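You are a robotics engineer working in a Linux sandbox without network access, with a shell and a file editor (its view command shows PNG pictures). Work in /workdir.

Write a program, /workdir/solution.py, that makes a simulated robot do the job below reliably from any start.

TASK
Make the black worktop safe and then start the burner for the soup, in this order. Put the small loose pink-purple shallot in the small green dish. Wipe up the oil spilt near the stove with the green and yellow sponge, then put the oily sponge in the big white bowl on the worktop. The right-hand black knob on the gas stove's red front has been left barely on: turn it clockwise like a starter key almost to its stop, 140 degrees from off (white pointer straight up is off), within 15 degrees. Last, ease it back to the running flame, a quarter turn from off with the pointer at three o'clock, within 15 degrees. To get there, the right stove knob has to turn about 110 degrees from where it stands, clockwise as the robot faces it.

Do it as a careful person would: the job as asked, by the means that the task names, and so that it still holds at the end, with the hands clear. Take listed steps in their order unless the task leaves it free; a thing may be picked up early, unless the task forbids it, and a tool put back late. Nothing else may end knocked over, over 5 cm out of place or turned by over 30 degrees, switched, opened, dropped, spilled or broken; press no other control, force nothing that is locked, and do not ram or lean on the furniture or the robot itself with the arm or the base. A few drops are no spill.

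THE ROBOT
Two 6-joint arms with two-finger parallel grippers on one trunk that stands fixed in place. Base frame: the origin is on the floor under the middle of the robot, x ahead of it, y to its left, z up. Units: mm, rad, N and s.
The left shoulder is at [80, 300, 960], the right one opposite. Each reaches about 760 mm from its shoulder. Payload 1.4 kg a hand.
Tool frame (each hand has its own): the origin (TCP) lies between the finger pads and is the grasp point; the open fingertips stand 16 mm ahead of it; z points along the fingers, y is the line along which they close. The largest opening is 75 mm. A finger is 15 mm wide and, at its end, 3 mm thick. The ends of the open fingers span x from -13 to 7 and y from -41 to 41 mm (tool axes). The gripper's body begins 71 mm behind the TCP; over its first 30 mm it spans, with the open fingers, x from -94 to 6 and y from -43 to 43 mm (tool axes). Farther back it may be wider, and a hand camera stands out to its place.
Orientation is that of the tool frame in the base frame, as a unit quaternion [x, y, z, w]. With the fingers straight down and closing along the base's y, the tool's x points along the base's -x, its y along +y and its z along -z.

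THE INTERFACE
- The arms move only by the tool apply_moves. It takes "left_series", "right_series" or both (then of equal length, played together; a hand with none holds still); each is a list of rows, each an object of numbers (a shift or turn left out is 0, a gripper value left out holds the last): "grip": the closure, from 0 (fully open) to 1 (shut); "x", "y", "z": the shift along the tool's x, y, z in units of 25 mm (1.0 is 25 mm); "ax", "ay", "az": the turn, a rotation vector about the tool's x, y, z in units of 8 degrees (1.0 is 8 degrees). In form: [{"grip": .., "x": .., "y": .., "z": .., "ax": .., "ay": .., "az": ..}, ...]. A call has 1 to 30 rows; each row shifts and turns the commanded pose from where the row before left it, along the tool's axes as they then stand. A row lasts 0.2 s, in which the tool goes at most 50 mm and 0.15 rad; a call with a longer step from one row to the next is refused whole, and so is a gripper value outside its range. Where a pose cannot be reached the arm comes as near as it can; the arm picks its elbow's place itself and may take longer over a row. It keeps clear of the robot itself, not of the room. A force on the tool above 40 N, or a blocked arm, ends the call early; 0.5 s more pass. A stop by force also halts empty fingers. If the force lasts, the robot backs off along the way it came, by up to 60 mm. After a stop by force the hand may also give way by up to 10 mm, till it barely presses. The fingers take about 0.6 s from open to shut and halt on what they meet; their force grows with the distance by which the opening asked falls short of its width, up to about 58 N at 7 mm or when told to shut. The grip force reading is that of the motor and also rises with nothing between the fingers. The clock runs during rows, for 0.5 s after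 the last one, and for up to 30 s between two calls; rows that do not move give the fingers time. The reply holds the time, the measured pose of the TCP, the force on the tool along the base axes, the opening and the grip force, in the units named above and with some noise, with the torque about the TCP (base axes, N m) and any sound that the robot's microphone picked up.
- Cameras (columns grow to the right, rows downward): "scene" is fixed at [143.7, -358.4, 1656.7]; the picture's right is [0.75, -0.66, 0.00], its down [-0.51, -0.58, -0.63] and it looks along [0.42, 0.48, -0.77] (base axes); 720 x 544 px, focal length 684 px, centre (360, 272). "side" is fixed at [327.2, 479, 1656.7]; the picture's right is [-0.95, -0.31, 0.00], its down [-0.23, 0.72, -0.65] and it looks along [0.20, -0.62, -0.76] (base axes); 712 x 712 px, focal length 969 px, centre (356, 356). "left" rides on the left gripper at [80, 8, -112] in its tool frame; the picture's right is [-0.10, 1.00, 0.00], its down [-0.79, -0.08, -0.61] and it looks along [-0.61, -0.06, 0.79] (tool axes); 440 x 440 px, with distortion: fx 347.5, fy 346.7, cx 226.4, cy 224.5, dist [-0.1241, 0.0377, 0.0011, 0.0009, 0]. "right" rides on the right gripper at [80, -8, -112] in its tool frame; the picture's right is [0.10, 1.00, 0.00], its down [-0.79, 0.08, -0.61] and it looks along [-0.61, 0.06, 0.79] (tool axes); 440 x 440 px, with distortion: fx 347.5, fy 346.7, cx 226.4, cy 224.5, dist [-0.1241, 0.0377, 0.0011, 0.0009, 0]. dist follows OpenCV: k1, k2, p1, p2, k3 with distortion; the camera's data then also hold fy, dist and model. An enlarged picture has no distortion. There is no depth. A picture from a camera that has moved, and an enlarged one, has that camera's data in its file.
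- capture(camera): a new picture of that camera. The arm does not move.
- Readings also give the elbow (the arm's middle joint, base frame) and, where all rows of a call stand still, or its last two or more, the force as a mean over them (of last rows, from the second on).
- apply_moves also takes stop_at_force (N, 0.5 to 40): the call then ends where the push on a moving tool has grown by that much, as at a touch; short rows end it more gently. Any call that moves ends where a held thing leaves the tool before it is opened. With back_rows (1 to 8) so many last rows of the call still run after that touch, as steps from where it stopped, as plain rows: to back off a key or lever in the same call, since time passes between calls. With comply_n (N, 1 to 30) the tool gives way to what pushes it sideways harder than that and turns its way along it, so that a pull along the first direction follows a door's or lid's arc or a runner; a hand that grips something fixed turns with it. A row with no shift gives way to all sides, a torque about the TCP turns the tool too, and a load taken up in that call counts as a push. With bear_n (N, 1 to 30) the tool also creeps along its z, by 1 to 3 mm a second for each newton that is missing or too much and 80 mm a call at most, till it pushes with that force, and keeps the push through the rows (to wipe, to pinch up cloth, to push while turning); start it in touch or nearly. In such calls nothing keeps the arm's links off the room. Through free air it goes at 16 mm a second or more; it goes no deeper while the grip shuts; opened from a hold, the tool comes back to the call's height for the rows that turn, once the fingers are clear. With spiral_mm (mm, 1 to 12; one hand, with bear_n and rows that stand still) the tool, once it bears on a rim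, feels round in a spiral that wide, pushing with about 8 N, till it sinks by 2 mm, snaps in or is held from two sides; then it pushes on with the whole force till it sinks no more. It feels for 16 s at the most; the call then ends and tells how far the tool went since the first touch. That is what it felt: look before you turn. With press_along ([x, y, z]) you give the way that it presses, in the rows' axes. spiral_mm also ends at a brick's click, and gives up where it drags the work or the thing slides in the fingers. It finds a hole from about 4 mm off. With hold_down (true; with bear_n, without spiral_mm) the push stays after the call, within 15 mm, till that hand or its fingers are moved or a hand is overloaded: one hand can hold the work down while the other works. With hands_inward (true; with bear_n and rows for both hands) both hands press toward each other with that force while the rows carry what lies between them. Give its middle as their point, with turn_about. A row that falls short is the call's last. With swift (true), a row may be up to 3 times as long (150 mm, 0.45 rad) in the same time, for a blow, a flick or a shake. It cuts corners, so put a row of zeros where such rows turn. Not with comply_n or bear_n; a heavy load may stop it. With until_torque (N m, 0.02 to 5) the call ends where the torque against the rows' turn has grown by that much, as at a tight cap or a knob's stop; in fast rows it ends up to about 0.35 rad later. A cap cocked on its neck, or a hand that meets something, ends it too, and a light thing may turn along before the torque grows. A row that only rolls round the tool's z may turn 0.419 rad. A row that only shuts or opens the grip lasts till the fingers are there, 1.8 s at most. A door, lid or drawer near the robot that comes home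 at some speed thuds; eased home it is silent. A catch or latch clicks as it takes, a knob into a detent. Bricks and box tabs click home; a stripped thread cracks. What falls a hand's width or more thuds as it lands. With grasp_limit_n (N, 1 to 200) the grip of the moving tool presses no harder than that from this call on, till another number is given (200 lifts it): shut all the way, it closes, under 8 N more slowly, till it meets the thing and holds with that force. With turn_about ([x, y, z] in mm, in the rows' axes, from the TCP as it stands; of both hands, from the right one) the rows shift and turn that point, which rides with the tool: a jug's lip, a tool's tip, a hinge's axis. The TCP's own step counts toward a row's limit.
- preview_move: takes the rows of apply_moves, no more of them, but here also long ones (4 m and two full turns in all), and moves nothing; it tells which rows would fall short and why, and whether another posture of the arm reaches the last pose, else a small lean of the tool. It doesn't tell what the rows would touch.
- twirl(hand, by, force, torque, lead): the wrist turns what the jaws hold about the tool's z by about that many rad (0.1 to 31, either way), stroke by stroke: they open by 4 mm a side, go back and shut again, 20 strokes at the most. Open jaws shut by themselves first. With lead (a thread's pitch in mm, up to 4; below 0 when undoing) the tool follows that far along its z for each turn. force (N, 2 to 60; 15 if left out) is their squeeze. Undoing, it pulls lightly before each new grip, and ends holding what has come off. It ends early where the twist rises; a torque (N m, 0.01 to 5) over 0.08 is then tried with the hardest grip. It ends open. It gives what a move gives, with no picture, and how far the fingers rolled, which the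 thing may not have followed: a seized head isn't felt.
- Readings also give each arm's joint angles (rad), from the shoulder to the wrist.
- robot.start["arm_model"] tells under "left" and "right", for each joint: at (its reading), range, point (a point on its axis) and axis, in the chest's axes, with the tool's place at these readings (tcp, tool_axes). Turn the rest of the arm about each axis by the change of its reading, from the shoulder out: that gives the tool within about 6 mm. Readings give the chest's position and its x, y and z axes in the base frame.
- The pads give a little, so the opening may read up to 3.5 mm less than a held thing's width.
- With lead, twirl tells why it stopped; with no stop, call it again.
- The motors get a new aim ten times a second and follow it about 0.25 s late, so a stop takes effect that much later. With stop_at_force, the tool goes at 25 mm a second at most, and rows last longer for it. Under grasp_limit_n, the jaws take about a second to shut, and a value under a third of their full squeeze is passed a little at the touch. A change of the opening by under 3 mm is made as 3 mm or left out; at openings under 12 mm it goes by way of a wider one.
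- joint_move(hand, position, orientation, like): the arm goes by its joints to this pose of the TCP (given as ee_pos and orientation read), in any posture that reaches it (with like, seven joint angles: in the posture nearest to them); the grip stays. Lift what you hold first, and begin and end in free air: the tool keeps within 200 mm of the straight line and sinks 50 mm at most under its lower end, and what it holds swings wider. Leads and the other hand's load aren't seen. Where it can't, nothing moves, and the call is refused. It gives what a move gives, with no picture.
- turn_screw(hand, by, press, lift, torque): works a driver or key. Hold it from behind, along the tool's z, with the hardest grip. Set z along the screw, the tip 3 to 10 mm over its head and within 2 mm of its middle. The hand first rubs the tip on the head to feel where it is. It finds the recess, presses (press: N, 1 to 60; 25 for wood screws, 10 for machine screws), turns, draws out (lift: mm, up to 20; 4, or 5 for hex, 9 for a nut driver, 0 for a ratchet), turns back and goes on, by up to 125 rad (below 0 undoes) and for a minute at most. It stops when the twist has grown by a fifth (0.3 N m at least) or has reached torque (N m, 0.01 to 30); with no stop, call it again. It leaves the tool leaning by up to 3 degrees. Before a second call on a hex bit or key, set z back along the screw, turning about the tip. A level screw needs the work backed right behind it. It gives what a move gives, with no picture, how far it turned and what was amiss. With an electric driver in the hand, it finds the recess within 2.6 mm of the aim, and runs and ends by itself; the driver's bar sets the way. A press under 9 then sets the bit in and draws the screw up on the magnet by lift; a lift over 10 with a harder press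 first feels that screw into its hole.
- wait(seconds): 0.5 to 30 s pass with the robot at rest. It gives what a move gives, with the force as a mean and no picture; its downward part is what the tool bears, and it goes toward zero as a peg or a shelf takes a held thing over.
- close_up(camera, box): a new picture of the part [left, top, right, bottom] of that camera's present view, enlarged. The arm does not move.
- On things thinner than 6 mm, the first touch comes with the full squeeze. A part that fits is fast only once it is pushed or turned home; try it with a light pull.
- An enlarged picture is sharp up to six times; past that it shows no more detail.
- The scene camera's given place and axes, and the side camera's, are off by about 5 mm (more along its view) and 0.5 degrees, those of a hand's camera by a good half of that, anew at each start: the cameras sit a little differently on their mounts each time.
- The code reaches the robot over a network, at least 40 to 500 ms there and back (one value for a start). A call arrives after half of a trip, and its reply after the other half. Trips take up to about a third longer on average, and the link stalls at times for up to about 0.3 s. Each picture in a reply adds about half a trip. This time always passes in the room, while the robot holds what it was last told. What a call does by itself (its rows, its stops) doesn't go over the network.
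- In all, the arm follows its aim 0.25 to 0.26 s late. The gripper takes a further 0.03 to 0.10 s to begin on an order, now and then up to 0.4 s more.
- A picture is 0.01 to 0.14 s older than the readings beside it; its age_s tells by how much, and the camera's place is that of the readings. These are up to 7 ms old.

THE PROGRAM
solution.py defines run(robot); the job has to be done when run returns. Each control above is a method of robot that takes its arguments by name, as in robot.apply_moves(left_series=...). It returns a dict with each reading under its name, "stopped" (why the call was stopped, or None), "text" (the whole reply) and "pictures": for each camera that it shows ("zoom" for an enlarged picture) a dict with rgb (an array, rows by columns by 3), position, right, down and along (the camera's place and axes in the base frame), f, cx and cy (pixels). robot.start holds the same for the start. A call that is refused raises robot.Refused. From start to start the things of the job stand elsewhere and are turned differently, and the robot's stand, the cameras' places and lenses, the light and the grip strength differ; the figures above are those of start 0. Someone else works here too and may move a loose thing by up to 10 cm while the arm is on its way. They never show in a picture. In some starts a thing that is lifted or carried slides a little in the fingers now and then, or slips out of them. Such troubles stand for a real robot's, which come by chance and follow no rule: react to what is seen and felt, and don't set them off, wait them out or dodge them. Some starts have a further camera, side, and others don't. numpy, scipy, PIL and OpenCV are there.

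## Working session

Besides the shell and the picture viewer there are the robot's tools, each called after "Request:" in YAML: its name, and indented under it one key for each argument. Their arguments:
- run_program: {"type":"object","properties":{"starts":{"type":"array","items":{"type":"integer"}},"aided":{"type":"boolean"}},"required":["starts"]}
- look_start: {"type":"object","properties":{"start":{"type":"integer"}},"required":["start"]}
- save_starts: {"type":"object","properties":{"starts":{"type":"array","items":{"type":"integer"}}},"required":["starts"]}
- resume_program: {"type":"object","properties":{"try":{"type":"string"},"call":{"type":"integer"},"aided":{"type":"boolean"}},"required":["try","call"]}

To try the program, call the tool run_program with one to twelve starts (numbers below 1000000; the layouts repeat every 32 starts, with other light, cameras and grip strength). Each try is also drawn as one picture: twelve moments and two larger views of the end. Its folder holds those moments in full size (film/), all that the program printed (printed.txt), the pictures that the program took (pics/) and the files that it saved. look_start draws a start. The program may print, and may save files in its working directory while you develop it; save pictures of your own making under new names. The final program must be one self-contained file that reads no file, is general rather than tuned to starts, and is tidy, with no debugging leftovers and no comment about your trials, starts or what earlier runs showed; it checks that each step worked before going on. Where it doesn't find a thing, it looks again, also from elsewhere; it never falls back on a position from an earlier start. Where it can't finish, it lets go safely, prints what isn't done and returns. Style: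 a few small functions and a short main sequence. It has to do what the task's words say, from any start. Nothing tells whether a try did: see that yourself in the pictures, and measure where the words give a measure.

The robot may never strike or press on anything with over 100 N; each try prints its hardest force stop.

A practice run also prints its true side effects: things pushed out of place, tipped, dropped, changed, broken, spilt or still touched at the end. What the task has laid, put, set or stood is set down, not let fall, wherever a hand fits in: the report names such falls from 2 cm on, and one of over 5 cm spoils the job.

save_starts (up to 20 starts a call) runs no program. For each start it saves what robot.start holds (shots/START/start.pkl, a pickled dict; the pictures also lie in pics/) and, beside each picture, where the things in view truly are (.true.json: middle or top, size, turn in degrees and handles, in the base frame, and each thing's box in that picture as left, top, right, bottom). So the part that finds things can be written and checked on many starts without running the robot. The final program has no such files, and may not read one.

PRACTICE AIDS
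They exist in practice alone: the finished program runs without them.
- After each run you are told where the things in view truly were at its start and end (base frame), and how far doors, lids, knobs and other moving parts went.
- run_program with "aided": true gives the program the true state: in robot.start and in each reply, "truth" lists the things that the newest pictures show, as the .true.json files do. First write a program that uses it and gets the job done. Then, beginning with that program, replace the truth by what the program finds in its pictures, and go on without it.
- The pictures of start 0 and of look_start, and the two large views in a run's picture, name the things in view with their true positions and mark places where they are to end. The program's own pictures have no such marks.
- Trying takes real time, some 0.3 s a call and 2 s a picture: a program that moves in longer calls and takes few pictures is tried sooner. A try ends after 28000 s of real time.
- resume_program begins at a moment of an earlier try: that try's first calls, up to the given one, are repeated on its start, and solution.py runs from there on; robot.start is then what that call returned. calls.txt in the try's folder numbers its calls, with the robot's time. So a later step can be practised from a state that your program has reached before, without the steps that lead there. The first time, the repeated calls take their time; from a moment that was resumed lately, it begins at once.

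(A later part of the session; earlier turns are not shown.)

```bash
cd /workdir && cat solution.py | head -700
```

```text
"""Shallot into the dish, oil wiped up, sponge into the bowl, burner started.

Lengths are in mm, angles in degrees, places in the base frame.  The arms read their own
poses a few degrees wrong, so a Kalman filter follows those errors together with the places
of the things that the hand cameras see, and the hands steer by the filtered values.
"""
from collections import namedtuple
from itertools import product
from types import SimpleNamespace

import cv2
import numpy as np
from scipy.linalg import block_diag
from scipy.ndimage import distance_transform_edt, map_coordinates
from scipy.optimize import least_squares
from scipy.spatial.transform import Rotation

WORKTOP = 820.0
OPEN = 75.0
UP = np.array([0.0, 0.0, 1.0])


class Trouble(Exception):
    """A step has gone wrong."""


# ---------------------------------------------------------------- geometry

def turn(vector):
    return Rotation.from_rotvec(np.radians(vector)).as_matrix()


def turn_between(start, end):
    """The rotation vector, in the axes of start, that takes it to end."""
    return np.degrees(Rotation.from_matrix(start.T @ end).as_rotvec())


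def lean(heading, tilt):
    """Tool axes with the fingers tilted from straight down toward a compass heading."""
    return turn([0, 0, heading]) @ turn([0, 180 - tilt, 0])


def level_axes(axes):
    """Upright axes whose x has the compass heading of a leaning tool's fingers."""
    return turn([0, 0, np.degrees(np.arctan2(axes[1, 2], axes[0, 2]))])


def rings(profile, count=32):
    """Points on a body of revolution about z, from its (radius, height) pairs."""
    a = np.linspace(0, 2 * np.pi, count, endpoint=False)
    return np.vstack([np.c_[r * np.cos(a), r * np.sin(a), np.full(count, z)] for r, z in profile])


def block(length, width, radius, heights):
    """Points on an upright block with rounded corners."""
    bends = rings([(radius, z) for z in heights], 24) @ turn([0, 0, 7.5])
    return bends + np.sign(bends) * [length / 2 - radius, width / 2 - radius, 0]


def corners(box):
    return np.array(list(product(*np.transpose(box))))


def outside(points, polygon):
    """How far 2D points lie outside the convex hull of a polygon (negative inside)."""
    hull = polygon[cv2.convexHull(polygon.astype(np.float32), returnPoints=False)[:, 0]]
    normals = (np.roll(hull, -1, 0) - hull)[:, ::-1] * [1, -1]
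    normals /= np.linalg.norm(normals, axis=1, keepdims=True) + 1e-9
    return (points @ normals.T - (hull * normals).sum(1)).max(1)


def fingers(opening):
    """Corner points of the two fingers, in the tool frame."""
    h = opening / 2
    one = np.array([[7, h, 16], [7, h + 3, 16], [-7, h, 15], [-7, h + 3, 15],
                    [7, h, -62], [7, h + 27, -62], [-62, h, -62], [-62, h + 27, -62]])
    return [one, one * [1, -1, 1]]


# ---------------------------------------------------------------- pictures

class View:
    """A hand camera's picture, undistorted and white-balanced, and where it was taken."""

    def __init__(self, side, picture, position, axes, opening, mount):
        self.side, self.tool = side, (position, axes)
        self.lens = np.array([[picture['f'], 0, picture['cx']],
                              [0, picture['fy'], picture['cy']], [0, 0, 1]])
        self.eye = (picture['position'] - position) @ axes + mount
        self.eye_axes = axes.T @ np.c_[picture['right'], picture['down'], picture['along']]
        rgb = cv2.undistort(picture['rgb'], self.lens, np.array(picture['dist'], float))
        self.shape = rgb.shape[:2]
        body = corners([[-94, -70, -80], [8, 70, -64]])
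        parts = fingers(opening) + [body]
        self.blind = np.any([self.fill(self.pixels(part), 4) for part in parts], 0)
        self.blind[:3] = self.blind[-3:] = self.blind[:, :3] = self.blind[:, -3:] = True
        grey = np.median(rgb[self.fill(self.pixels(body), 0)], 0) + 1
        self.rgb = cv2.GaussianBlur((rgb * (grey.mean() / grey)).astype(np.float32), (0, 0), 0.8)

    def pixels(self, points):
        """Where points of the tool frame lie in the picture."""
        seen = (points - self.eye) @ self.eye_axes
        flat = seen[..., :2] / np.maximum(seen[..., 2:], 5.0)
        return flat * self.lens.diagonal()[:2] + self.lens[:2, 2]

    def placed(self, error):
        """The tool's true position and axes, given the error of its reading."""
        return self.tool[0] + error[3:6], turn(error[:3]) @ self.tool[1]

    def project(self, points, error):
        position, axes = self.placed(error)
        return self.pixels((points - position) @ axes)

    def eye_at(self, error):
        position, axes = self.placed(error)
        return position + axes @ self.eye

    def rays(self, pixels, error):
        """The directions in which pixels look, at a length of 1 along the camera's axis."""
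        to_base = self.placed(error)[1] @ self.eye_axes @ np.linalg.inv(self.lens)
        return np.insert(pixels, 2, 1, axis=-1) @ to_base.T

    def on_level(self, pixel, height, error):
        """The point at this height that a pixel shows."""
        origin, direction = self.eye_at(error), self.rays(pixel, error)
        return origin + direction * (height - origin[2]) / min(direction[2], -1e-3)

    def fill(self, pixels, grow):
        return widen(filled_hull(pixels, self.shape), grow)


def filled_hull(pixels, shape):
    hull = cv2.convexHull(np.clip(np.round(pixels), -9999, 9999).astype(np.int32))
    return cv2.fillConvexPoly(np.zeros(shape, np.uint8), hull, 1) > 0


def disc(radius):
    return cv2.getStructuringElement(cv2.MORPH_ELLIPSE, (2 * radius + 1, 2 * radius + 1))


def widen(mask, by):
    return cv2.dilate(mask.astype(np.uint8), disc(by)) > 0


def find_mount(view):
    """How far the camera sits off its given place, from the open fingers' outline."""
    z, t = np.linspace(-22, 12, 14), np.linspace(3, 50, 16)
    edges = [np.c_[0.73 * z - 16.9, 0 * z + 37.5, z],
             np.c_[0 * t + 6.5, 40.1 + 0.043 * t + 0.0046 * t * t, 16 - t],
             np.array([[6.5, y, 13.5] for y in (38.2, 39.0, 39.8)])]
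    edges += [edge * [1, -1, 1] for edge in edges]
    along = np.vstack([np.gradient(view.pixels(edge), axis=0) for edge in edges])
    along /= np.linalg.norm(along, axis=1, keepdims=True)
    slopes = np.gradient(cv2.GaussianBlur(np.log(view.rgb.mean(2) + 10), (0, 0), 0.9))
    best = np.zeros(3)
    for step, count in ((1.0, 9), (0.3, 3)):
        offsets = best + step * np.array(list(product(range(-count, count + 1), repeat=3)))
        where = view.pixels(np.vstack(edges) - offsets[:, None]).T[::-1]
        down, right = (map_coordinates(slope, where, order=1).T for slope in slopes)
        contrast = np.sqrt(abs(down * along[:, 0] - right * along[:, 1])).sum(1)
        best = offsets[np.argmax(contrast - 0.02 * (offsets ** 2).sum(1))]
    return best


def strong(score, floor):
    """Where a colour score stands out, with the border at half of its local peak."""
    return score > np.maximum(floor, 0.5 * cv2.dilate(score, np.ones((7, 7))))


def above_reflections(score, share, least, most):
    """A floor for a colour score that leaves out the faint mirror images of things nearby."""
    return np.clip(share * cv2.dilate(score, np.ones((81, 81))), least, most)


def closed(mask, size):
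    return cv2.morphologyEx(mask.astype(np.uint8), cv2.MORPH_CLOSE, np.ones((size, size))) > 0


def blobs(mask, least):
    """The connected parts of a mask that have this many pixels, the largest first."""
    _, labels, stats, _ = cv2.connectedComponentsWithStats(mask.astype(np.uint8))
    areas = stats[1:, cv2.CC_STAT_AREA]
    return [labels == i + 1 for i in np.argsort(-areas) if areas[i] >= least]


def without_specks(mask, least):
    return np.any([np.zeros_like(mask)] + blobs(mask, least), 0)


def pixels_of(mask):
    return np.argwhere(mask)[:, ::-1].astype(float)


def border_of(mask, hidden):
    """Up to 150 points on the border of a mask, but none where the view is cut off."""
    lines = cv2.findContours(mask.astype(np.uint8), cv2.RETR_EXTERNAL, cv2.CHAIN_APPROX_NONE)[0]
    points = np.vstack([line[:, 0] for line in lines])
    points = points[~widen(hidden, 2)[points[:, 1], points[:, 0]]]
    return points[::len(points) // 150 + 1].astype(float)


def pink(rgb):
    r, g, b = cv2.split(rgb)
    return strong(r - g, np.maximum(22, 0.15 * r)) & (abs(g - b) < 0.7 * (r - g))


def green(rgb, share=0.24, most=21):
    r, g, b = cv2.split(rgb)
    score = (g - r) * (g > b)
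    return strong(score, np.maximum(above_reflections(score, share, 9, most), 0.12 * g))


def bright_green(rgb):
    return green(rgb, 0.42, 45)


def yellow(rgb):
    r, g, b = cv2.split(rgb)
    score = (np.minimum(r, g) - b) * (r < 1.35 * g) * (g < 1.2 * r)
    return strong(score, np.maximum(above_reflections(score, 0.4, 24, 45), 0.2 * g))


def blue(rgb):
    r, g, b = cv2.split(rgb)
    return (b - r > 20) & (g > r)


def white(rgb):
    return strong(rgb.min(2) - 40, 35) & (rgb.max(2) < 1.3 * rgb.min(2))


# ---------------------------------------------------------------- things on the worktop

# A thing's outline points (origin under its middle), its colours, the turns from which to
# start fitting it, and by how many mm its true outline may differ from the points.
Shape = namedtuple('Shape', 'points colours turns slack')
SHAPES = {
    'shallot': Shape(rings([(15 * np.cos(a), 13 + 13 * np.sin(a))
                            for a in np.linspace(-1.4, 1.4, 11)], 20), [pink], [0], 1.5),
    'sponge': Shape(np.vstack([block(96, 66, 8, (1, 30)), block(93, 63, 7, (32,))]),
                    [green, yellow], range(0, 180, 30), 0.6),
    'dish': Shape(rings([(37.4, 22), (37, 20)]), [bright_green], [0], 0.8),
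    'bowl': Shape(rings([(90.5, 86.5), (79.5, 62.5), (68.5, 40), (34.5, 0.5)], 48),
                  [white], [0], 2.0),
    'garlic': Shape(rings([(30, 2), (44, 20), (44, 42), (28, 66), (14, 80)]), [white], [0], 8.0),
}


def posed(name, place):
    """A thing's outline points at a place (x, y, z, turn)."""
    shape = SHAPES[name]
    return shape.points @ turn([0, 0, place[3] if len(shape.turns) > 1 else 0]).T + place[:3]


def coloured(view, name):
    """The pixels that have one of a thing's colours."""
    return np.any([colour(view.rgb) for colour in SHAPES[name].colours], 0)


def judge(view, mask, hidden, pixels):
    """What share of an outline is in view, and how well a mask fills it and ends there."""
    inside = view.fill(pixels, 0)
    whole = cv2.contourArea(cv2.convexHull(pixels.astype(np.float32)))
    seen = inside & ~hidden
    inner = seen & widen(~inside, 5) & ~widen(~inside, 1)
    outer = widen(inside, 6) & ~widen(inside, 2) & ~hidden
    if min(inner.sum(), outer.sum()) < 30:
        return 0.0, 0.0
    return seen.sum() / whole, min(mask[seen].mean(), mask[inner].mean()) - mask[outer].mean()


def fit_outline(view, name, border, place, error):
    """Shift and turn a thing till its outline lies on the border points.

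    Its height has some play, since the camera's own pose is not exactly known.
    """
    def moved(v):
        return place + [v[0], v[1], play * np.tanh(v[2] / play), v[3]]

    def misfit(v):
        return np.r_[outside(border, view.project(posed(name, moved(v)), error)), v / 100]
    change, play = np.zeros(4), 0.1 * np.linalg.norm(view.eye_at(error) - place[:3])
    for scale in (8, 2):
        change = least_squares(misfit, change, loss='cauchy', f_scale=scale, max_nfev=15).x
    return moved(change)


def best_fit(view, name, trials, hidden, error, share, match):
    """The best (place, border) from trials of (blob, first place) that is good enough."""
    best = None
    for blob, first in trials:
        border = border_of(blob, hidden)
        if len(border) >= 20:
            place = fit_outline(view, name, border, first, error)
            pixels = view.project(posed(name, place), error)
            in_view, score = judge(view, blob, hidden, pixels)
            if in_view > share and score > match:
                near = abs(outside(border, pixels)) < 4 + 0.05 * np.ptp(pixels, axis=0).max()
                best, match = (place, border[near]), score
    return best


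def locate(view, name, known, hidden, error):
    """A thing's (place, border), by its colours: where it was, or else in clear view anywhere."""
    shape, found, trials = SHAPES[name], None, []
    colours = [colour(view.rgb) for colour in shape.colours]
    parts = blobs(closed(np.any(colours, 0) & ~hidden, 7) & ~hidden, 100)
    if known is not None and parts:
        ignored = hidden | ~view.fill(view.project(posed(name, known), error), 20)
        found = best_fit(view, name, [(np.any(parts, 0), known)], ignored, error, 0.5, 0.45)
    for blob in [] if found else parts:
        middle = view.on_level(pixels_of(blob).mean(0), WORKTOP + shape.points[:, 2].mean(), error)
        first = np.r_[middle[:2], WORKTOP, 0]
        size = view.fill(view.project(posed(name, first), error), 0).sum()
        if (440 < first[0] < 900 and abs(first[1]) < 500 and 0.5 < blob.sum() / (size + 1) < 2.5
                and min(colour[blob].mean() for colour in colours) > 0.03):
            trials += [(blob, first + [0, 0, 0, angle]) for angle in shape.turns]
    return found or best_fit(view, name, trials, hidden, error, 0.6, 0.8 - 0.04 * shape.slack)


def edges_near(view, pixels, hidden, reach):
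    """Points near an outline where it gets darker outward, and how many of 60 are in view."""
    hull = cv2.convexHull(pixels.astype(np.float32))[:, 0]
    hull = np.vstack([hull, hull[:1]])
    run = np.r_[0, np.cumsum(np.linalg.norm(np.diff(hull, axis=0), axis=1))]
    ring = np.transpose([np.interp(np.arange(60) * run[-1] / 60, run, side) for side in hull.T])
    outward = (ring - ring.mean(0)) / np.linalg.norm(ring - ring.mean(0), axis=1, keepdims=True)
    lines = ring[:, None] + np.arange(-reach - 1, reach + 2)[:, None] * outward[:, None]
    light = np.where(hidden, np.nan, np.log(view.rgb.mean(2) + 30))
    light = cv2.remap(light, lines.astype(np.float32), None, cv2.INTER_LINEAR, borderValue=np.nan)
    steps = np.nan_to_num(light[:, :-2] - light[:, 2:])
    shown = ~np.isnan(light[:, reach - 2:reach + 5]).any(1)
    edged = shown & (steps.max(1) > 0.05) & (steps.sum(1) > 0.08)
    return lines[np.arange(60), steps.argmax(1) + 1][edged], shown.sum()


def trace(view, name, known, hidden, error):
    """The same by its edges, for a white thing with a blue band among other pale things."""
    def outline(place):
        return view.project(posed(name, place), error)

    def settled(place):
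        """The share of the outline on edges, a place drawn to them, and those edges."""
        for reach in (12, 8, 4, 3):
            border = edges_near(view, outline(place), hidden, reach)[0]
            if len(border) < 15:
                return 0, place, border
            place = place + least_squares(
                lambda v: np.r_[outside(border, outline(place + v)), v / 30],
                np.zeros(3), loss='cauchy', f_scale=2, max_nfev=8).x
< truncated lines 351-380 >
...__(self, name):
        return name in self.slots

    def __getitem__(self, name):
        return self.mean[self.slots[name]] if name in self else None

    def forget(self, name):
        self.slots.pop(name, None)

    def guess(self, name, value, spread):
        """Forget all about a thing but a rough place."""
        self.slots[name] = len(self.mean) + np.arange(len(value))
        self.mean = np.r_[self.mean, value]
        self.cov = block_diag(self.cov, np.diag(np.square(spread)))

    def drift(self, view):
        """Let a hand's pose error grow less certain with the change of its posture."""
        (position, axes), slot = self.tools.get(view.side, view.tool), self.slots[view.side]
        way = np.linalg.norm(view.tool[0] - position)
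        angle = np.linalg.norm(turn_between(axes, view.tool[1]))
        change = np.repeat([0.2 + 0.002 * way + 0.015 * angle, 1 + 0.012 * way + 0.04 * angle], 3)
        kept = np.ones(len(self.mean))
        kept[slot] = np.exp(-0.5 * (change / self.SPREAD) ** 2)
        self.mean, self.cov = self.mean * kept, self.cov * np.outer(kept, kept)
        self.cov[slot, slot] += (1 - kept[slot] ** 2) * self.SPREAD ** 2
        self.tools[view.side] = view.tool

    def update(self, side, name, misfit, start, limit=np.inf):
        """Take in a measurement, misfit(error, place), unless it is too surprising."""
        slot = np.r_[self.slots[side], self.slots[name]]
        mean, cov = self.mean[slot], self.cov[np.ix_(slot, slot)]
        root = np.linalg.cholesky(cov)

        def residuals(v):
            state = mean + root @ v
            return np.r_[misfit(state[:6], state[6:]), v]
        fit = least_squares(residuals, np.linalg.solve(root, np.r_[mean[:6], start] - mean),
                            max_nfev=30)
        if 2 * fit.cost - np.sum(misfit(mean[:6], start) ** 2) > limit:
            return False
        gain = self.cov[:, slot] @ np.linalg.inv(cov)
        narrowed = root @ np.linalg.inv(fit.jac.T @ fit.jac) @ root.T
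        self.mean += gain @ root @ fit.x
        self.cov += gain @ (narrowed - cov) @ gain.T
        return True

    def observe(self, side, name, misfit, start, spread):
        """Take in a sighting; a thing that has been moved starts afresh."""
        if name not in self or not self.update(side, name, misfit, start, limit=25):
            self.guess(name, start, spread)
            self.update(side, name, misfit, start)


def outline_misfit(view, border, points, slack, error):
    """Outline errors as about a dozen independent measurements that outliers cannot sway."""
    noise = 0.5 + slack * view.lens[0, 0] / np.linalg.norm(points[0] - view.eye_at(error))
    misfit = (outside(border, view.project(points, error)) + 0.5) / noise
    return np.sign(misfit) * np.sqrt(np.log1p(misfit ** 2 / 4) * 48 / len(misfit))


def sight(belief, view, name, hidden):
    """Update the belief with one thing in a view.  Returns whether it was seen.

    From low down, a thing runs into its reflection, so that only its absence can be told.
    """
    known, error, shape = belief[name], belief[view.side], SHAPES[name]
    high = view.eye_at(error)[2] > WORKTOP + 20 + 1.4 * shape.points[:, 2].max()
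    found = high and (trace if name == 'bowl' else locate)(view, name, known, hidden, error)
    if not found:
        if known is not None and (high or white not in shape.colours):
            pixels = view.project(posed(name, known), error)
            there, mask = view.fill(pixels, 0) & ~hidden, coloured(view, name)
            if judge(view, mask, hidden, pixels)[0] > 0.6 and mask[there].mean() < 0.4:
                belief.forget(name)
        return False
    place, border = found
    place[:3] = view.on_level(view.project(place[:3], error), WORKTOP, error)
    if known is not None:
        place[3] = known[3] + (place[3] - known[3] + 90) % 180 - 90

    def misfit(error, where):
        return outline_misfit(view, border, posed(name, where), shape.slack, error)
    belief.observe(view.side, name, misfit, place, (60, 60, 0.3, 30))
    return True


def sight_all(belief, view):
    """Update the belief with the things not taken off the worktop.  Returns those seen."""
    def covered_by(name):
        error = belief[view.side]
        return name in belief and view.fill(view.project(posed(name, belief[name]), error), 3)
    seen, hidden = [], view.blind
    for name in SHAPES:
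        if name in belief.taken:
            hidden = hidden | widen(coloured(view, name), 3)
        elif sight(belief, view, name, hidden | (name == 'sponge' and covered_by('dish'))):
            seen.append(name)
        hidden = hidden | covered_by(name)
    return seen


# ---------------------------------------------------------------- the knob

KNOB = np.vstack([rings([(21, -3), (21, 0)], 48), block(40, 12, 3, (0, 14))])
STRIPE = np.array([[5.2, 0, 15], [19, 0, 15]])


def on_panel(points, place):
    """Points of the knob at a place (x, y, z of its disc's face, pointer's angle from off)."""
    return points[:, ::-1] * [-1, 1, 1] @ turn([place[3], 0, 0]).T + place[:3]


def stripe_in(view, region):
    """The two ends of the largest white streak in a region, or None."""
    light = view.rgb.min(2) * region
    found = blobs(light > (light.max() + np.median(light[region])) / 2, 12) if region.any() else []
    if not found:
        return None
    points = pixels_of(found[0])
    middle = points.mean(0)
    spread, axes = np.linalg.eigh(np.cov(points.T))
    along = (points - middle) @ axes[:, 1]
    ends = middle + np.outer([along.min(), along.max()], axes[:, 1])
    return ends if spread[1] > 4 * spread[0] else None


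def knobs_in(view):
    """Each black knob on a red front, as (mask, ends of its stripe, inner end first)."""
    r, g, b = cv2.split(view.rgb)
    red = strong(r - g, np.maximum(8, 0.08 * r)) & (g < b + 0.4 * (r - g)) & ~view.blind
    knobs = []
    for front in blobs(red, 1500):
        inside = view.fill(pixels_of(front), 0) & ~view.blind
        black = inside & ~red & (r < 1.15 * np.median(r[front]))
        for blob in blobs(widen(~widen(~closed(black, 3), 3), 3), 300):
            whole = view.fill(pixels_of(blob), 0)
            stripe = stripe_in(view, ~widen(~whole, 1))
            if stripe is not None and blob.sum() > 0.7 * whole.sum():
                order = np.argsort(np.linalg.norm(stripe - pixels_of(whole).mean(0), axis=1))
                knobs.append((whole, stripe[order]))
    return knobs


def sight_knob(belief, view):
    """Update the belief with the right-most knob in a view.  Returns whether one was seen."""
    error, known, seen = belief[view.side], belief['knob'], []
    for mask, stripe in knobs_in(view):
        distance = 21 * view.lens[0, 0] / np.sqrt(mask.sum() / np.pi)
        middle = view.eye_at(error) + distance * view.rays(pixels_of(mask).mean(0), error)
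        place = np.r_[middle, pointer_angle(view, stripe, error)]
        border = border_of(mask, view.blind)
        if len(border) < 30:
            continue

        def misfit(error, where, border=border, stripe=stripe):
            ends = view.project(on_panel(STRIPE, where), error) - stripe
            return np.r_[outline_misfit(view, border, on_panel(KNOB, where), 0.4, error),
                         ends.ravel() / 1.5]
        fit = least_squares(lambda where: misfit(error, where), place, max_nfev=30)
        if fit.cost < 15 and (known is None or np.linalg.norm(fit.x[:3] - known[:3]) < 60):
            seen.append((fit.x, misfit))
    if seen:
        place, misfit = min(seen, key=lambda found: found[0][1])
        belief.observe(view.side, 'knob', misfit, place, (60, 60, 60, 30))
    return bool(seen)


def pointer_angle(view, stripe, error):
    """The pointer's angle, clockwise from straight up, from the ends of its stripe."""
    inner, outer = (ray / ray[0] for ray in view.rays(stripe, error))
    return np.degrees(np.arctan2(inner[1] - outer[1], outer[2] - inner[2]))


# ---------------------------------------------------------------- the oil

CELLS = np.mgrid[440:760:2, -300:240:2, WORKTOP:WORKTOP + 1].transpose(1, 2, 3, 0)[:, :, 0]


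def oil_map(view, things, error):
    """How much yellower each cell is than its wide and its close surroundings; nan if unseen."""
    hidden = view.blind | widen(coloured(view, 'sponge'), 4)
    for name, points in things.items():
        if name == 'sponge':
            points = points * [1, 1, -1] + 2 * WORKTOP * UP
        hidden = hidden | view.fill(view.project(points, error), 8)
    r, g, b = cv2.split(cv2.GaussianBlur(view.rgb, (0, 0), 1.2))
    score = np.minimum(r, g) - b
    score[widen(hidden | (view.rgb.max(2) > 130), 4)] = np.nan
    where = view.project(CELLS, error).astype(np.float32)
    score = cv2.remap(score, where, None, cv2.INTER_LINEAR, borderValue=np.nan)
    nearest = distance_transform_edt(np.isnan(score), return_indices=True)[1]
    levels = np.clip(np.nan_to_num(score[tuple(nearest)]) * 5 + 100, 0, 255).astype(np.uint8)
    wide, close = (score - (cv2.medianBlur(levels, size) - 100.0) / 5 for size in (61, 21))
    return wide, np.minimum(wide, close)


def puddle_in(score):
    """The cells of the oiliest roundish patch of a map, or None.  Glare may cut it into bands."""
    match = cv2.filter2D(np.clip(score, -1, 3), -1, disc(20) / disc(20).sum(),
                         borderType=cv2.BORDER_CONSTANT)
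    if match.max() < 1.2:
        return None
    core = widen(match == match.max(), 19)
    bands = without_specks((score > 2.3) & widen(core, 14), 20)
    return filled_hull(pixels_of(core | bands), score.shape)


# ---------------------------------------------------------------- the hands

# A held thing: its name, its place and axes in the tool frame, and the pose it was taken in.
Load = namedtuple('Load', 'name origin axes home')
BODY = np.array([[[-94, -48, -101], [8, 48, -71]], [[-115, -38, -200], [0, 38, -101]],
                 [[0, -22, -128], [97, 22, -96]]])
LONGEST = 512  # from the shoulder's joint to the wrist's
STILL = {'x': 0.0}


def hand_boxes(opening):
    """Boxes (low corner, high corner) in the tool frame that enclose the hand."""
    h, ends = opening / 2, [16, 2, -10, -20, -29, -37, -45, -53, -71]
    finger = np.array([[[0.73 * z - 15, h, z], [7, h + min(27, 3.5 + 0.005 * (16 - z) ** 2), tip]]
                       for tip, z in zip(ends, ends[1:])])
    return np.vstack([np.sort(finger * [1, -1, 1], 1), finger, BODY])


def gap(points, boxes):
    """The least distance between some points and some boxes; below 0 inside."""
    beyond = np.maximum(boxes[:, 0] - points[:, None], points[:, None] - boxes[:, 1])
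    distances = np.linalg.norm(np.maximum(beyond, 0), axis=2) + np.minimum(beyond.max(2), 0)
    return distances.min(initial=np.inf)


def between(start, end, share):
    """The pose part of the way from one pose to another."""
    spin = turn_between(start[1], end[1])
    return start[0] + share * (end[0] - start[0]), start[1] @ turn(share * spin)


class Hand:
    """One arm with its camera.  Poses given to it and by it are believed true poses."""

    def __init__(self, robot, side, belief):
        self.robot, self.side, self.belief, self.reply = robot, side, belief, robot.start
        self.load, self.other, self.mount = None, None, np.zeros(3)
        self.mount = find_mount(self.view_in(robot.start))
        self.pillar = np.array(robot.start['arm_model'][side]['point'][1]) - [20, 0, 0]
        self.pillar += robot.start['chest position']

    def reading(self, name):
        return np.array(self.reply[f'{self.side}_{name}'], float)

    @property
    def opening(self):
        return float(self.reading('grip_width'))

    @property
    def error(self):
        return self.belief[self.side]

    def read_pose(self):
        return self.reading('ee_pos'), Rotation.from_quat(self.reading('orientation')).as_matrix()

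    def pose(self):
        position, axes = self.read_pose()
        return position + self.error[3:], turn(self.error[:3]) @ axes

    def as_read(self, position, axes):
        return position - self.error[3:], turn(-self.error[:3]) @ axes

    def heading(self, position):
        """The compass direction from the shoulder to a place."""
        return np.degrees(np.arctan2(*(position[:2] - self.pillar[:2])[::-1]))

    def posture(self, position, axes):
        """How far a pose stretches the arm, and the angles that it asks of the wrist's joints."""
        position, axes = self.as_read(position, axes)
        wrist = position + axes @ [-44, 0, -166.3]
        plane = turn([0, 0, self.heading(wrist)])
        (out, _, up), (x, y, z) = (wrist - self.pillar) @ plane, axes.T @ plane
        pitch = np.arctan2(z[0], z[2]) % (2 * np.pi)
        hinge = np.array([np.cos(pitch), 0, -np.sin(pitch)])
        out, up = out - 20 - 74 * np.sin(pitch), up - 74 * np.cos(pitch)
        span = np.hypot(out, up)
        bend = np.arccos(min(1, (span ** 2 + 252.3 ** 2 - 264 ** 2) / (2 * span * 252.3)))
        joints = (pitch - np.arctan2(out, up) - bend - 0.2403, np.arcsin(z[1]),
                  np.arctan2(hinge @ y, hinge @ x))
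        return span, np.degrees(joints)

    def reach(self, position, axes):
        """How far a pose lies inside the arm's limits, in mm or degrees; below 0 outside."""
        span, joints = self.posture(position, axes)
        return min(LONGEST - span, *(np.array([88, 88, 118]) - abs(joints)))

    def drawn_in(self, position, axes):
        """A pose kept short of full stretch, where the force reading fails and stops the arm."""
        beyond = max(0, self.posture(position, axes)[0] - LONGEST + 6)
        return position - turn([0, 0, self.heading(position)]) @ [beyond, 0, 0], axes

    def view_in(self, reply):
        picture = reply['pictures'][self.side]
        return View(self.side, picture, *self.read_pose(), self.opening, self.mount)

    def look(self):
        """A new picture, blind where the other hand is."""
        view = self.view_in(self.robot.capture(camera=self.side))
        self.belief.drift(view)
        position, axes = self.other.pose()
        for part in fingers(self.other.opening) + [corners(box) for box in BODY]:
            view.blind |= view.fill(view.project(part @ axes.T + position, self.error), 8)
        return view

    def play(self, rows, **options):
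        """Run rows, and make sure that they ran to their end and the load is still there."""
        for first in range(0, len(rows), 30):
            series = {f'{self.side}_series': rows[first:first + 30]}
            self.reply = self.robot.apply_moves(**series, **options)
            if self.load and (self.opening < 8 or 'left the' in (self.reply['stopped'] or '')):
                name, self.load = self.load.name, None
                self.belief.taken.discard(name)
                raise Trouble(f'the {name} has slipped out of the fingers')
            if self.reply['stopped']:
```

```bash
cd /workdir && mkdir -p dev_backup9 && cp dev/p1_vision.py dev/p1b_more.py dev/p2_hand.py dev/p3_steps.py dev_backup9/ && cp solution.py dev_backup9/solution_final.py && sed -n 700,1230p solution.py
```

```text
            if self.reply['stopped']:
                raise Trouble(f"the {self.side} arm was stopped: {self.reply['stopped']}")

    def follow(self, poses, pace, rest=2):
        """Go through poses in straight lines, at this many mm a row, and rest for some rows."""
        rows, (position, axes) = [], self.read_pose()
        for start, end in zip([self.pose(), *poses], poses):
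            way, spin = end[0] - start[0], turn_between(start[1], end[1])
            count = 1 + int(max(np.linalg.norm(way), 4 * np.linalg.norm(spin)) / pace)
            for share in np.linspace(0, 1, count + 1)[1:]:
                aim, aim_axes = self.as_read(*self.drawn_in(*between(start, end, share)))
                step = np.r_[(aim - position) @ axes / 25, turn_between(axes, aim_axes) / 8]
                rows.append(dict(zip(('x', 'y', 'z', 'ax', 'ay', 'az'), step.tolist())))
                position, axes = aim, aim_axes
        self.play(rows + [STILL] * rest)

    def move(self, position, axes, within=6.0, pace=25.0):
        """Go to a pose and make up for the joints' give, but yield to what is in the way."""
        owed, (position, axes) = np.zeros(3), self.drawn_in(position, axes)
        for done in range(5):
            now, now_axes = self.pose()
            off = np.linalg.norm(turn_between(now_axes, axes))
            if np.linalg.norm(position - now) < within and off < 0.5 + within / 2:
                return
            if done:
                owed += position - now
                if np.linalg.norm(self.reading('ft_force')) > 24:
                    self.follow([(now - owed, axes)], 12)
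                    raise Trouble(f'the {self.side} hand has met something')
            if done < 4:
                self.follow([(position, axes)], pace)

    def rise(self, height):
        position, axes = self.pose()
        if position[2] < height:
            self.move(np.r_[position[:2], height], axes, pace=12)

    def grip(self, opening, force=200):
        """Set the opening, or shut on a thing with this force.  Returns the opening."""
        self.play([{'grip': max(0.0, 1 - opening / OPEN)}] + [STILL] * 3, grasp_limit_n=force)
        return self.opening


# ---------------------------------------------------------------- looking and reaching

SPOTS = [np.array([x, y, WORKTOP]) for x, y in
         ((600, -240), (690, -70), (570, -100), (570, -330), (720, -170), (600, 40))]


def things(belief, but=None):
    """The outline points of the things known to stand on the worktop."""
    return {name: posed(name, belief[name]) for name in SHAPES if name in belief and name != but}


def obstacles(belief, but=None):
    """Points on the outlines of those things, and on the sponge's long edges."""
    edges = [np.linspace(points, np.roll(points, 1, 0), 6 if name == 'sponge' else 1)
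             for name, points in things(belief, but).items()]
    return np.vstack([np.zeros((0, 3))] + [edge.reshape(-1, 3) for edge in edges])


def headroom(position, axes):
    """How high the lowest point of the hand's body is above the worktop."""
    return position[2] + (BODY * axes[2]).min(1).sum(1).min() - WORKTOP


def best_pose(hand, options, opening, but=None, enough=14, run_up=0):
    """Of options (position, axes, cost), the best, and if it is both in reach and clear."""
    points, boxes, rated = obstacles(hand.belief, but), hand_boxes(opening), []
    for position, axes, cost in options:
        behind = position - run_up * level_axes(axes)[:, 0]
        reach = min(hand.reach(place, axes) for place in (position, behind + 30 * UP))
        room = headroom(position, axes) + 6
        if reach > -15:
            way = np.linspace(position, behind, 3 if run_up else 1)
            room = min(room, *(gap((points - place) @ axes, boxes) for place in way))
        merit = 3 * min(reach, 8) + 0.7 * min(reach, 25) - 1000 * (reach <= -15)
        merit += 3 * min(room, enough) - cost if room > 0 else position[2] - WORKTOP - 400
        rated.append((merit, position, axes, reach > 2 and room > 5))
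    return max(rated, key=lambda option: option[0])[1:]


def travel(hand, position, axes, within=10.0):
    """Go to a pose by the lowest way on which hand and load clear the things on the worktop."""
    def room(position, axes):
        local = (points - position) @ axes
        least = min(headroom(position, axes), gap(local, hand_boxes(hand.opening)))
        if hand.load:
            outline = SHAPES[hand.load.name].points
            box = np.array([[outline.min(0), outline.max(0)]])
            least = min(least, gap((local - hand.load.origin) @ hand.load.axes, box))
        return least
    points, start = obstacles(hand.belief), hand.pose()
    if np.linalg.norm(position[:2] - start[0][:2]) < 56:
        return hand.move(position, axes, within, pace=8)
    line = [between(start, (position, axes), share) for share in np.linspace(0, 1, 9)]
    for height in range(875, 965, 10):
        way = [(np.r_[place[:2], max(place[2], height)], turned) for place, turned in line]
        if min(room(*pose) for pose in way[1:-1]) > 15:
            break
    hand.rise(height - 6)
    if min(start[0][2], position[2]) < height:
        hand.follow(way[2::2], 25)
    return hand.move(position, axes, within, pace=20)


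def park(hand):
    travel(hand, np.array([400, 250 if hand.side == 'left' else -250, 980.0]), lean(0, 15), 30)


def look_at(hand, point, distance, swing=0):
    """Take in a view with a point in the part that the fingers leave free, and what it shows."""
    options = []
    for tilt in range(15, 61, 5):
        axes = lean(hand.heading(point) + swing, tilt)
        eye = point - distance * axes @ [-0.33, 0, 0.94]
        options.append((eye - axes @ [80, 0, -112], axes, abs(tilt - 22) / 2))
    travel(hand, *best_pose(hand, options, hand.opening)[:2], within=15)
    view = hand.look()
    return view, sight_all(hand.belief, view)


def find(hand, name, near=None):
    """See a thing where it last was, or else look for it all round.  Returns the view."""
    if near is None:
        near = hand.belief[name][:3] if name in hand.belief else SPOTS[name == 'bowl']
    height = SHAPES[name].points[:, 2].mean()
    spots = [near] + sorted(SPOTS, key=lambda spot: np.linalg.norm(spot - near))
    for distance, swing in ((250, 0), (210, -20)):
        for spot in spots:
            view, seen = look_at(hand, spot + height * UP, distance + 4.5 * height, swing)
            if name in seen:
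                return view
    raise Trouble(f'the {name} is nowhere to be seen')


def close_in(hand, name, plan, stages, watcher=None):
    """Come to a planned pose at a thing in stages, each with a look; start over if it moved.

    A stage is how far back from that pose and how far above it to stop, and how exactly.
    """
    def staged(place, back, up):
        spin = turn([0, 0, place[3] - first[3]])
        offset = level_axes(axes) @ [-back, 0, up]
        return place[:3] + spin @ (position + offset - first[:3]), spin @ axes

    def reached(back, up, within):
        for _ in range(2):
            aimed = belief[name]
            travel(hand, *staged(aimed, back, up), within)
            if name not in sight_all(belief, watcher.look()) and up == stages[0][1]:
                belief.forget(name)
            if name not in belief:
                return False
            shift = np.linalg.norm((belief[name] - aimed) * [1, 1, 1, 0.7])
            if not within < shift < 15:
                break
        return shift < 15
    belief, watcher, near = hand.belief, watcher or hand, None
    for _ in range(5):
        if name not in belief:
            find(watcher, name, near)
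        first, (position, axes) = belief[name], plan(hand)
        if all(reached(*stage) for stage in stages):
            return
        near = first[:3]
        hand.rise(position[2] + stages[0][1])
        travel(hand, *staged(first, *stages[0][:2]))
    raise Trouble(f'the {name} does not stay in its place')


def take(hand, name, force, widths):
    """Shut the fingers on a thing and lift it off the worktop."""
    (position, axes), place = hand.pose(), hand.belief[name]
    if not widths[0] < hand.grip(0, force) < widths[1]:
        raise Trouble(f'the fingers have missed the {name}')
    origin = (place[:3] - position) @ axes * [1, 0, 1]
    hand.load = Load(name, origin, axes.T @ level_axes(axes), (position, axes))
    hand.belief.forget(name)
    hand.belief.taken.add(name)
    hand.rise(position[2] + 35)


def let_go(hand, opening, height):
    """Open the fingers and draw them out, up to a height; set down anew what clings to them."""
    hand.load, (position, axes) = None, hand.pose()
    for _ in range(4):
        hand.grip(opening)
        hand.move(position + 25 * UP - 15 * axes[:, 2], axes, pace=8)
        hand.rise(position[2] + 47)
        if hand.grip(0, 10) < 8:
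            break
        hand.move(position + 15 * UP, axes, pace=8)
    hand.grip(OPEN)
    hand.rise(height)


def lies_in(hand, name, vessel):
    """Whether a thing's colours show inside a vessel's rim."""
    hand.belief.taken.add(name)
    view = find(hand, vessel)
    place, (radius, _, height) = hand.belief[vessel], SHAPES[vessel].points.max(0)
    mouth = rings([(0.8 * radius, 0.8 * height)]) + place[:3]
    inside = view.fill(view.project(mouth, hand.error), 0)
    if (coloured(view, name) & inside & ~view.blind).sum() < 90:
        hand.belief.taken.remove(name)
    return name in hand.belief.taken


# ---------------------------------------------------------------- the shallot

def plan_shallot_grasp(hand):
    place, options = hand.belief['shallot'][:3], []
    for swing, tilt in product(range(-40, 41, 10), range(20, 51, 5)):
        axes = lean(hand.heading(place) + swing, tilt)
        tip = -(axes @ [7, 0, 16])[2] + 3
        position = place + 13 * UP + axes[:, 2] * (tip - 13) / axes[2, 2]
        options.append((position, axes, 0.2 * abs(swing) + 0.3 * abs(tilt - 30)))
    return best_pose(hand, options, 56, but='shallot')[:2]


def plan_shallot_release(hand):
    place, options = hand.belief['dish'][:3], []
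    middle = hand.load.origin + hand.load.axes @ (13 * UP)
    for swing, tilt, height, ahead in product(range(-40, 31, 10), range(30, 66, 5),
                                              (30, 35), (0, -5)):
        axes = lean(hand.heading(place) + swing, tilt)
        options.append((place + level_axes(axes) @ [ahead, 0, height] - axes @ middle, axes,
                        0.15 * abs(swing) + 0.2 * tilt + height - 0.4 * ahead))
    return best_pose(hand, options, 40, but='dish')[:2]


def put_shallot_in_dish(job):
    hand = job.right
    if not hand.load:
        for spot in SPOTS[:2]:
            look_at(hand, spot, 400)
        if 'shallot' not in hand.belief or job.shallot_moved:
            if lies_in(hand, 'shallot', 'dish'):
                return
        if 'dish' not in hand.belief:
            find(hand, 'dish')
        hand.grip(56)
        close_in(hand, 'shallot', plan_shallot_grasp, [(0, 70, 6), (0, 30, 3), (0, 0, 2.5)])
        job.shallot_moved = True
        take(hand, 'shallot', 15, (18, 38))
    close_in(hand, 'dish', plan_shallot_release, [(0, 40, 4), (0, 15, 3), (0, 0, 2.5)])
    let_go(hand, 40, 900)
    if not lies_in(hand, 'shallot', 'dish'):
        raise Trouble('the shallot is not in the dish')


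# ---------------------------------------------------------------- the sponge

def sponge_grasp(hand):
    """The best pose for taking the sponge by its long sides, and whether it is a safe one."""
    place, options = hand.belief['sponge'], []
    for flip, tilt in product((0, 180), (45, 50)):
        heading = (place[3] + flip + 180) % 360 - 180
        options.append((place[:3] + turn([0, 0, heading]) @ [-20, 0, 23], lean(heading, tilt),
                        50 - tilt + 0.05 * abs(heading)))
    return best_pose(hand, options, OPEN, but='sponge', run_up=46)


def straighten_sponge(hand):
    """Press the fingertips on the sponge and twist it to point away from the shoulder."""
    def twist():
        place = hand.belief['sponge']
        return np.clip((hand.heading(place) - place[3] + 90) % 180 - 90, -70, 70)

    def pressing(swing):
        place = hand.belief['sponge'][:3]
        axes = lean(hand.heading(place) + swing, 35)
        return place + 23 * UP - axes @ [3, 0, 16], axes
    hand.grip(48)
    close_in(hand, 'sponge', lambda _: pressing(-twist() / 2), [(30, 70, 6), (0, 35, 4)])
    angle, place = twist(), hand.belief['sponge']
    hand.follow([pressing(-angle / 2)], 6)
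    hand.follow([pressing(swing) for swing in np.linspace(-angle / 2, angle / 2, 8)[1:]], 16)
    hand.belief.guess('sponge', place + [0, 0, 0, angle], (15, 15, 0.3, 20))
    hand.rise(900)


def take_sponge(hand):
    """Slide the fingers on from the sponge's end, since a finger on its edge would tip it."""
    for _ in range(2):
        find(hand, 'sponge')
        if sponge_grasp(hand)[2]:
            break
        straighten_sponge(hand)
    hand.grip(OPEN)
    close_in(hand, 'sponge', lambda _: sponge_grasp(hand)[:2],
             [(50, 75, 6), (46, 43, 3), (46, 11, 2), (0, 0, 3)])
    take(hand, 'sponge', 18, (12, 64))


def see_oil(hand, point, swings):
    """Both kinds of oil map for each of some views of a point, masked where a cell is unseen."""
    maps = []
    for swing in swings:
        view, _ = look_at(hand, point, 300, swing)
        maps.append(oil_map(view, things(hand.belief), hand.error))
    return np.ma.masked_invalid(maps).swapaxes(0, 1)


def find_oil(hand):
    """The cells that the puddle covers: first roughly, then from two sides."""
    for y in (0, -110, 90, -200):
        point = np.array([585, y, WORKTOP])
        for swings in ((0,), (-5, 25)):
            puddle = puddle_in(see_oil(hand, point, swings)[0].mean(0).filled(0))
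            if puddle is None:
                break
            point = CELLS[puddle].mean(0)
        else:
            return puddle
    raise Trouble('the oil is nowhere to be seen')


def oil_left(hand, puddle):
    """The cells at a wiped puddle that show oil in two views, or all if it is not seen clean."""
    wide, close = see_oil(hand, CELLS[puddle].mean(0), (0, 20))
    if (wide.mean(0).filled(np.inf)[puddle] > 2.3).mean() > 0.55:
        return puddle
    one, two = close.filled(0) > 3
    return without_specks((one & widen(two, 9) | two & widen(one, 9)) & widen(puddle, 17), 5)


def rub(hand, aim):
    """Slide the pressed hand to above a point, making up for how far the soft arm lags."""
    for _ in range(3):
        position, axes = hand.pose()
        if np.linalg.norm(aim[:2] - position[:2]) < 8:
            break
        hand.follow([(np.r_[aim[:2], position[2]], axes)], 13, rest=0)


def wipe(hand, oil):
    """Rub the held sponge to and fro over some cells, its far end dipped since the wrist gives."""
    load, middle, options = hand.load, CELLS[oil].mean(0), []
    for heading in range(20, 41, 5):
        level = turn([0, 0, heading])
        axes = level @ turn([0, 6, 0]) @ load.axes.T
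        options.append((middle + level @ [20, 50, 0] - axes @ load.origin, axes, heading))
    axes = best_pose(hand, options, hand.opening)[1]
    level = level_axes(axes)
    low, high = np.percentile((CELLS[oil] - middle) @ level[:, :2], (0.5, 99.5), 0)
    near, right = np.minimum(low + [18, 0], (-18, -30))
    far, left = np.maximum(high + [-24, 5], (-5, 30))

    def over(ahead, across, height=0):
        return middle + level @ [ahead, across, height] - axes @ load.origin
    travel(hand, over(near, right, 40), axes)
    hand.move(over(near, right, 13), axes, within=5, pace=8)
    hand.play([STILL] * 11, bear_n=6, press_along=(-UP @ hand.read_pose()[1]).tolist())
    for ahead, across in product((near, (near + far) / 2, far), (left, right)):
        rub(hand, over(ahead, across))
    position, axes = hand.pose()
    hand.follow([(position + level @ [0, 20, 45], axes)], 10)
    hand.rise(880)


def make_way(job):
    """Hold the sponge aside, so that the left hand can come and look."""
    axes = turn([0, 0, 25]) @ job.right.load.axes.T
    travel(job.right, CELLS[job.oil].mean(0) + [-40, -220, 100], axes, 20)


def wipe_up_oil(job):
    park(job.left)
    if job.oil is None:
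        job.oil = job.to_wipe = find_oil(job.right)
    if not job.right.load:
        take_sponge(job.right)
    wipe(job.right, job.to_wipe)
    job.wipes += 1
    make_way(job)
    rest = oil_left(job.left, job.oil)
    if rest.sum() > 0.01 * (job.wipes - 1) * job.oil.sum():
        job.to_wipe = rest
        raise Trouble('some oil is left')


def plan_sponge_release(hand):
    """As low in the bowl as the arm gets; at long reach, that is higher up by the near wall."""
    place, options = hand.belief['bowl'][:3], []
    low = product(range(50, 71, 3), range(35, 66, 3), range(-21, 15, 7))
    high = product(range(68, 81, 3), range(68, 78, 3), (-25, -18))
    for swing, (tilt, height, ahead) in product((0, -12, 12), [*low, *high]):
        axes = lean(hand.heading(place) + swing, tilt)
        position = place + level_axes(axes) @ [ahead, 0, height] - axes @ hand.load.origin
        cost = max(2 * height, 5 * height - 195) + 0.3 * (tilt + abs(ahead)) + 0.2 * abs(swing)
        options.append((position, axes, cost))
    position, axes, _ = best_pose(hand, options, 70, enough=4)
    if hand.reach(position, axes) < 0:
        raise Trouble('the bowl is too far off to set the sponge down in it')
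    return position, axes


def put_sponge_in_bowl(job):
    hand = job.right
    if not hand.load:
        park(job.left)
        if lies_in(hand, 'sponge', 'bowl'):
            return
        take_sponge(hand)
    make_way(job)
    find(job.left, 'bowl')
    close_in(hand, 'bowl', plan_sponge_release, [(150, 60, 8), (0, 62, 5), (0, 0, 3)], job.left)
    let_go(hand, OPEN, 950)
    park(job.left)
    if not lies_in(hand, 'sponge', 'bowl'):
        raise Trouble('the sponge is not in the bowl')


# ---------------------------------------------------------------- the burner

def find_knob(hand):
    for x, y, heading in ((470, 200, -5), (440, 130, -10), (440, 270, 0), (400, 200, -5)):
        hand.move(np.array([x, y, 960.0]), lean(heading, 50), within=12)
        if sight_knob(hand.belief, hand.look()):
            return
    raise Trouble('the knob is nowhere to be seen')


def take_knob(hand):
    """Take the knob's bar by its ends, with the camera under the hand."""
    hand.grip(62)
    for back, up, within in ((110, 20, 6), (50, 0, 3), (15, 0, 2), (0, 0, 2)):
        place = hand.belief['knob']
        hand.move(place[:3] + [-12 - back, 0, up], turn([place[3] - 92, 0, 0]) @ lean(0, 68),
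                  within, pace=25 if back > 40 else 6)
        if back:
            sight_knob(hand.belief, hand.look())
    if not 36 < hand.grip(0, 40) < 48:
        raise Trouble('the fingers have missed the knob')


def read_pointer(hand):
    """The angle of the knob between the fingers."""
    view = hand.look()
    bar = view.fill(view.pixels(corners([[-10, -24, -4], [8, 24, -4]])), 0)
    stripe = stripe_in(view, bar & ~view.blind)
    if stripe is None:
        raise Trouble("the knob's pointer is not to be seen")
    return (pointer_angle(view, stripe, hand.error) + 15) % 180 - 15


def turn_knob(hand, aim, pace):
    for _ in range(4):
        missing = aim - read_pointer(hand)
        if abs(missing) < 5:
            return
        position, axes = hand.pose()
        hand.follow([(position, turn([missing, 0, 0]) @ axes)], pace)
    raise Trouble(f'the knob does not turn to {aim} degrees')


def leave_knob(hand):
    position, axes = hand.pose()
    if 'knob' in hand.belief and np.linalg.norm(position - hand.belief['knob'][:3]) < 60:
        hand.grip(62)
        hand.move(position - [60, 0, 0], axes, pace=12)


def start_burner(job):
    hand = job.left
    park(job.right)
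    find_knob(hand)
    take_knob(hand)
    if not job.lit:
        turn_knob(hand, 139, 20)
        job.lit = True
    turn_knob(hand, 91, 12)
    leave_knob(hand)
    if not sight_knob(hand.belief, hand.look()):
        find_knob(hand)
    if abs(hand.belief['knob'][3] - 91) > 10:
        raise Trouble('the knob is not at the running flame')


# ---------------------------------------------------------------- the job

def recover(job):
    """Get the hands up and clear of the things, and open if they are empty."""
    leave_knob(job.left)
    if not job.right.load and job.right.opening < 50:
        job.right.grip(56)
    job.right.rise(880 if job.right.load else 920)


def persist(step, job):
    for tries_left in range(5, -1, -1):
        try:
            return step(job)
        except Trouble as trouble:
            if not tries_left:
                raise
            print(f'Trying again, as {trouble}.')
            recover(job)


def stand_down(job):
    """Put back what is still held, and take the hands away from the worktop."""
    recover(job)
    park(job.left)
    if job.right.load:
        position, axes = job.right.load.home
        travel(job.right, position + 35 * UP, axes)
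        job.right.move(position + 3 * UP, axes, within=3, pace=6)
        let_go(job.right, OPEN, 920)
    park(job.right)


def run(robot):
    belief = Belief()
    left, right = Hand(robot, 'left', belief), Hand(robot, 'right', belief)
    left.other, right.other = right, left
    job = SimpleNamespace(left=left, right=right, shallot_moved=False, oil=None, wipes=0, lit=False)
    steps = [put_shallot_in_dish, wipe_up_oil, put_sponge_in_bowl, start_burner]
    try:
        while steps:
            persist(steps[0], job)
            steps.pop(0)
    except (Trouble, robot.Refused) as trouble:
        undone = ', '.join(step.__name__.replace('_', ' ') for step in steps)
        print(f'Stopped, as {trouble}.  Not done: {undone}.')
    try:
        persist(stand_down, job)
    except (Trouble, robot.Refused) as trouble:
        print(f'The hands are not clear, as {trouble}.')
```

Request:
run_program:
  starts: [223]

```text
start 223: the program ran to its end; ended at 228 s after 131 calls; force stops 0; side effects: none; picture: runs/029_start223/film.png
truly, at the start (base frame, mm): shallot middle [560.0, -104.0, 833.0], turned 107.0 degrees; sauce dish middle [680.0, -200.0, 831.0], turned -90.0 degrees; sponge middle [551.0, -207.0, 836.0]; noodle bowl middle [720.0, -50.0, 862.0], turned -90.0 degrees; right stove knob middle [603.0, 190.0, 892.0], turned to 30.0 degrees (shut 0.0, open 150.0); pot holder cloth middle [545.0, 265.0, 821.0], its own corners [[501.0, 367.0, 821.0], [492.0, 167.0, 821.0], [591.0, 163.0, 822.0], [600.0, 362.0, 821.0]], 100% lying open; bag of garlic middle [553.0, -380.0, 860.0], turned -90.0 degrees; lotus seed jar middle [610.0, -462.0, 885.0], turned -71.0 degrees; hand cream tube middle [560.0, -530.0, 935.0], turned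 -80.0 degrees; stove rag middle [546.0, 537.0, 821.0], its own corners [[479.0, 627.0, 821.0], [514.0, 431.0, 821.0], [612.0, 447.0, 822.0], [577.0, 644.0, 821.0]], 100% lying open; rice sack middle [290.0, -410.0, 597.0], turned -90.0 degrees; fermented tofu jar middle [637.0, -536.0, 870.0], turned -90.0 degrees; candied fruit tin middle [730.0, -380.0, 895.0], turned -80.0 degrees; bag of bags middle [449.0, -441.0, 601.0], turned -90.0 degrees; bag of rice crackers middle [731.0, -380.0, 1020.0], turned -80.0 degrees; tan hand towel middle [236.0, 643.0, 800.0], its own corners [[109.0, 669.0, 714.0], [306.0, 537.0, 713.0], [393.0, 673.0, 824.0], [194.0, 800.0, 823.0]], 64% lying open
truly, at the end (base frame, mm): shallot middle [669.0, -203.0, 838.0], turned 95.0 degrees; sauce dish middle [680.0, -200.0, 831.0], turned -90.0 degrees; sponge middle [716.0, -54.0, 859.0]; noodle bowl middle [717.0, -52.0, 862.0], turned -87.0 degrees; right stove knob middle [603.0, 190.0, 892.0], turned to 93.2 degrees (shut 0.0, open 150.0); pot holder cloth middle [545.0, 265.0, 821.0], its own corners [[501.0, 367.0, 821.0], [492.0, 167.0, 821.0], [591.0, 163.0, 822.0], [600.0, 362.0, 821.0]], 100% lying open; bag of garlic middle [553.0, -380.0, 860.0], turned -90.0 degrees; lotus seed jar middle [610.0, -462.0, 885.0], turned -71.0 degrees; hand cream tube middle [560.0, -530.0, 935.0], turned -80.0 degrees; bag of rice crackers middle [731.0, -380.0, 1020.0], turned -80.0 degrees; stove rag middle [546.0, 537.0, 821.0], its own corners [[479.0, 627.0, 821.0], [514.0, 431.0, 821.0], [612.0, 447.0, 822.0], [577.0, 644.0, 821.0]], 100% lying open; candied fruit tin middle [730.0, -380.0, 895.0], turned -80.0 degrees; spatula middle [765.0, -190.0, 968.0], turned -90.0 degrees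; spatula middle [775.0, -190.0, 975.0], turned -90.0 degrees; fermented tofu jar middle [637.0, -536.0, 870.0], turned -90.0 degrees; spatula middle [785.0, -190.0, 982.0], turned -90.0 degrees
truly, parts that move: right stove knob turns from 0 (shut) to 150 (open) degrees: 30 at the start, 30 to 136.3 on the way, 93.2 at the end
```

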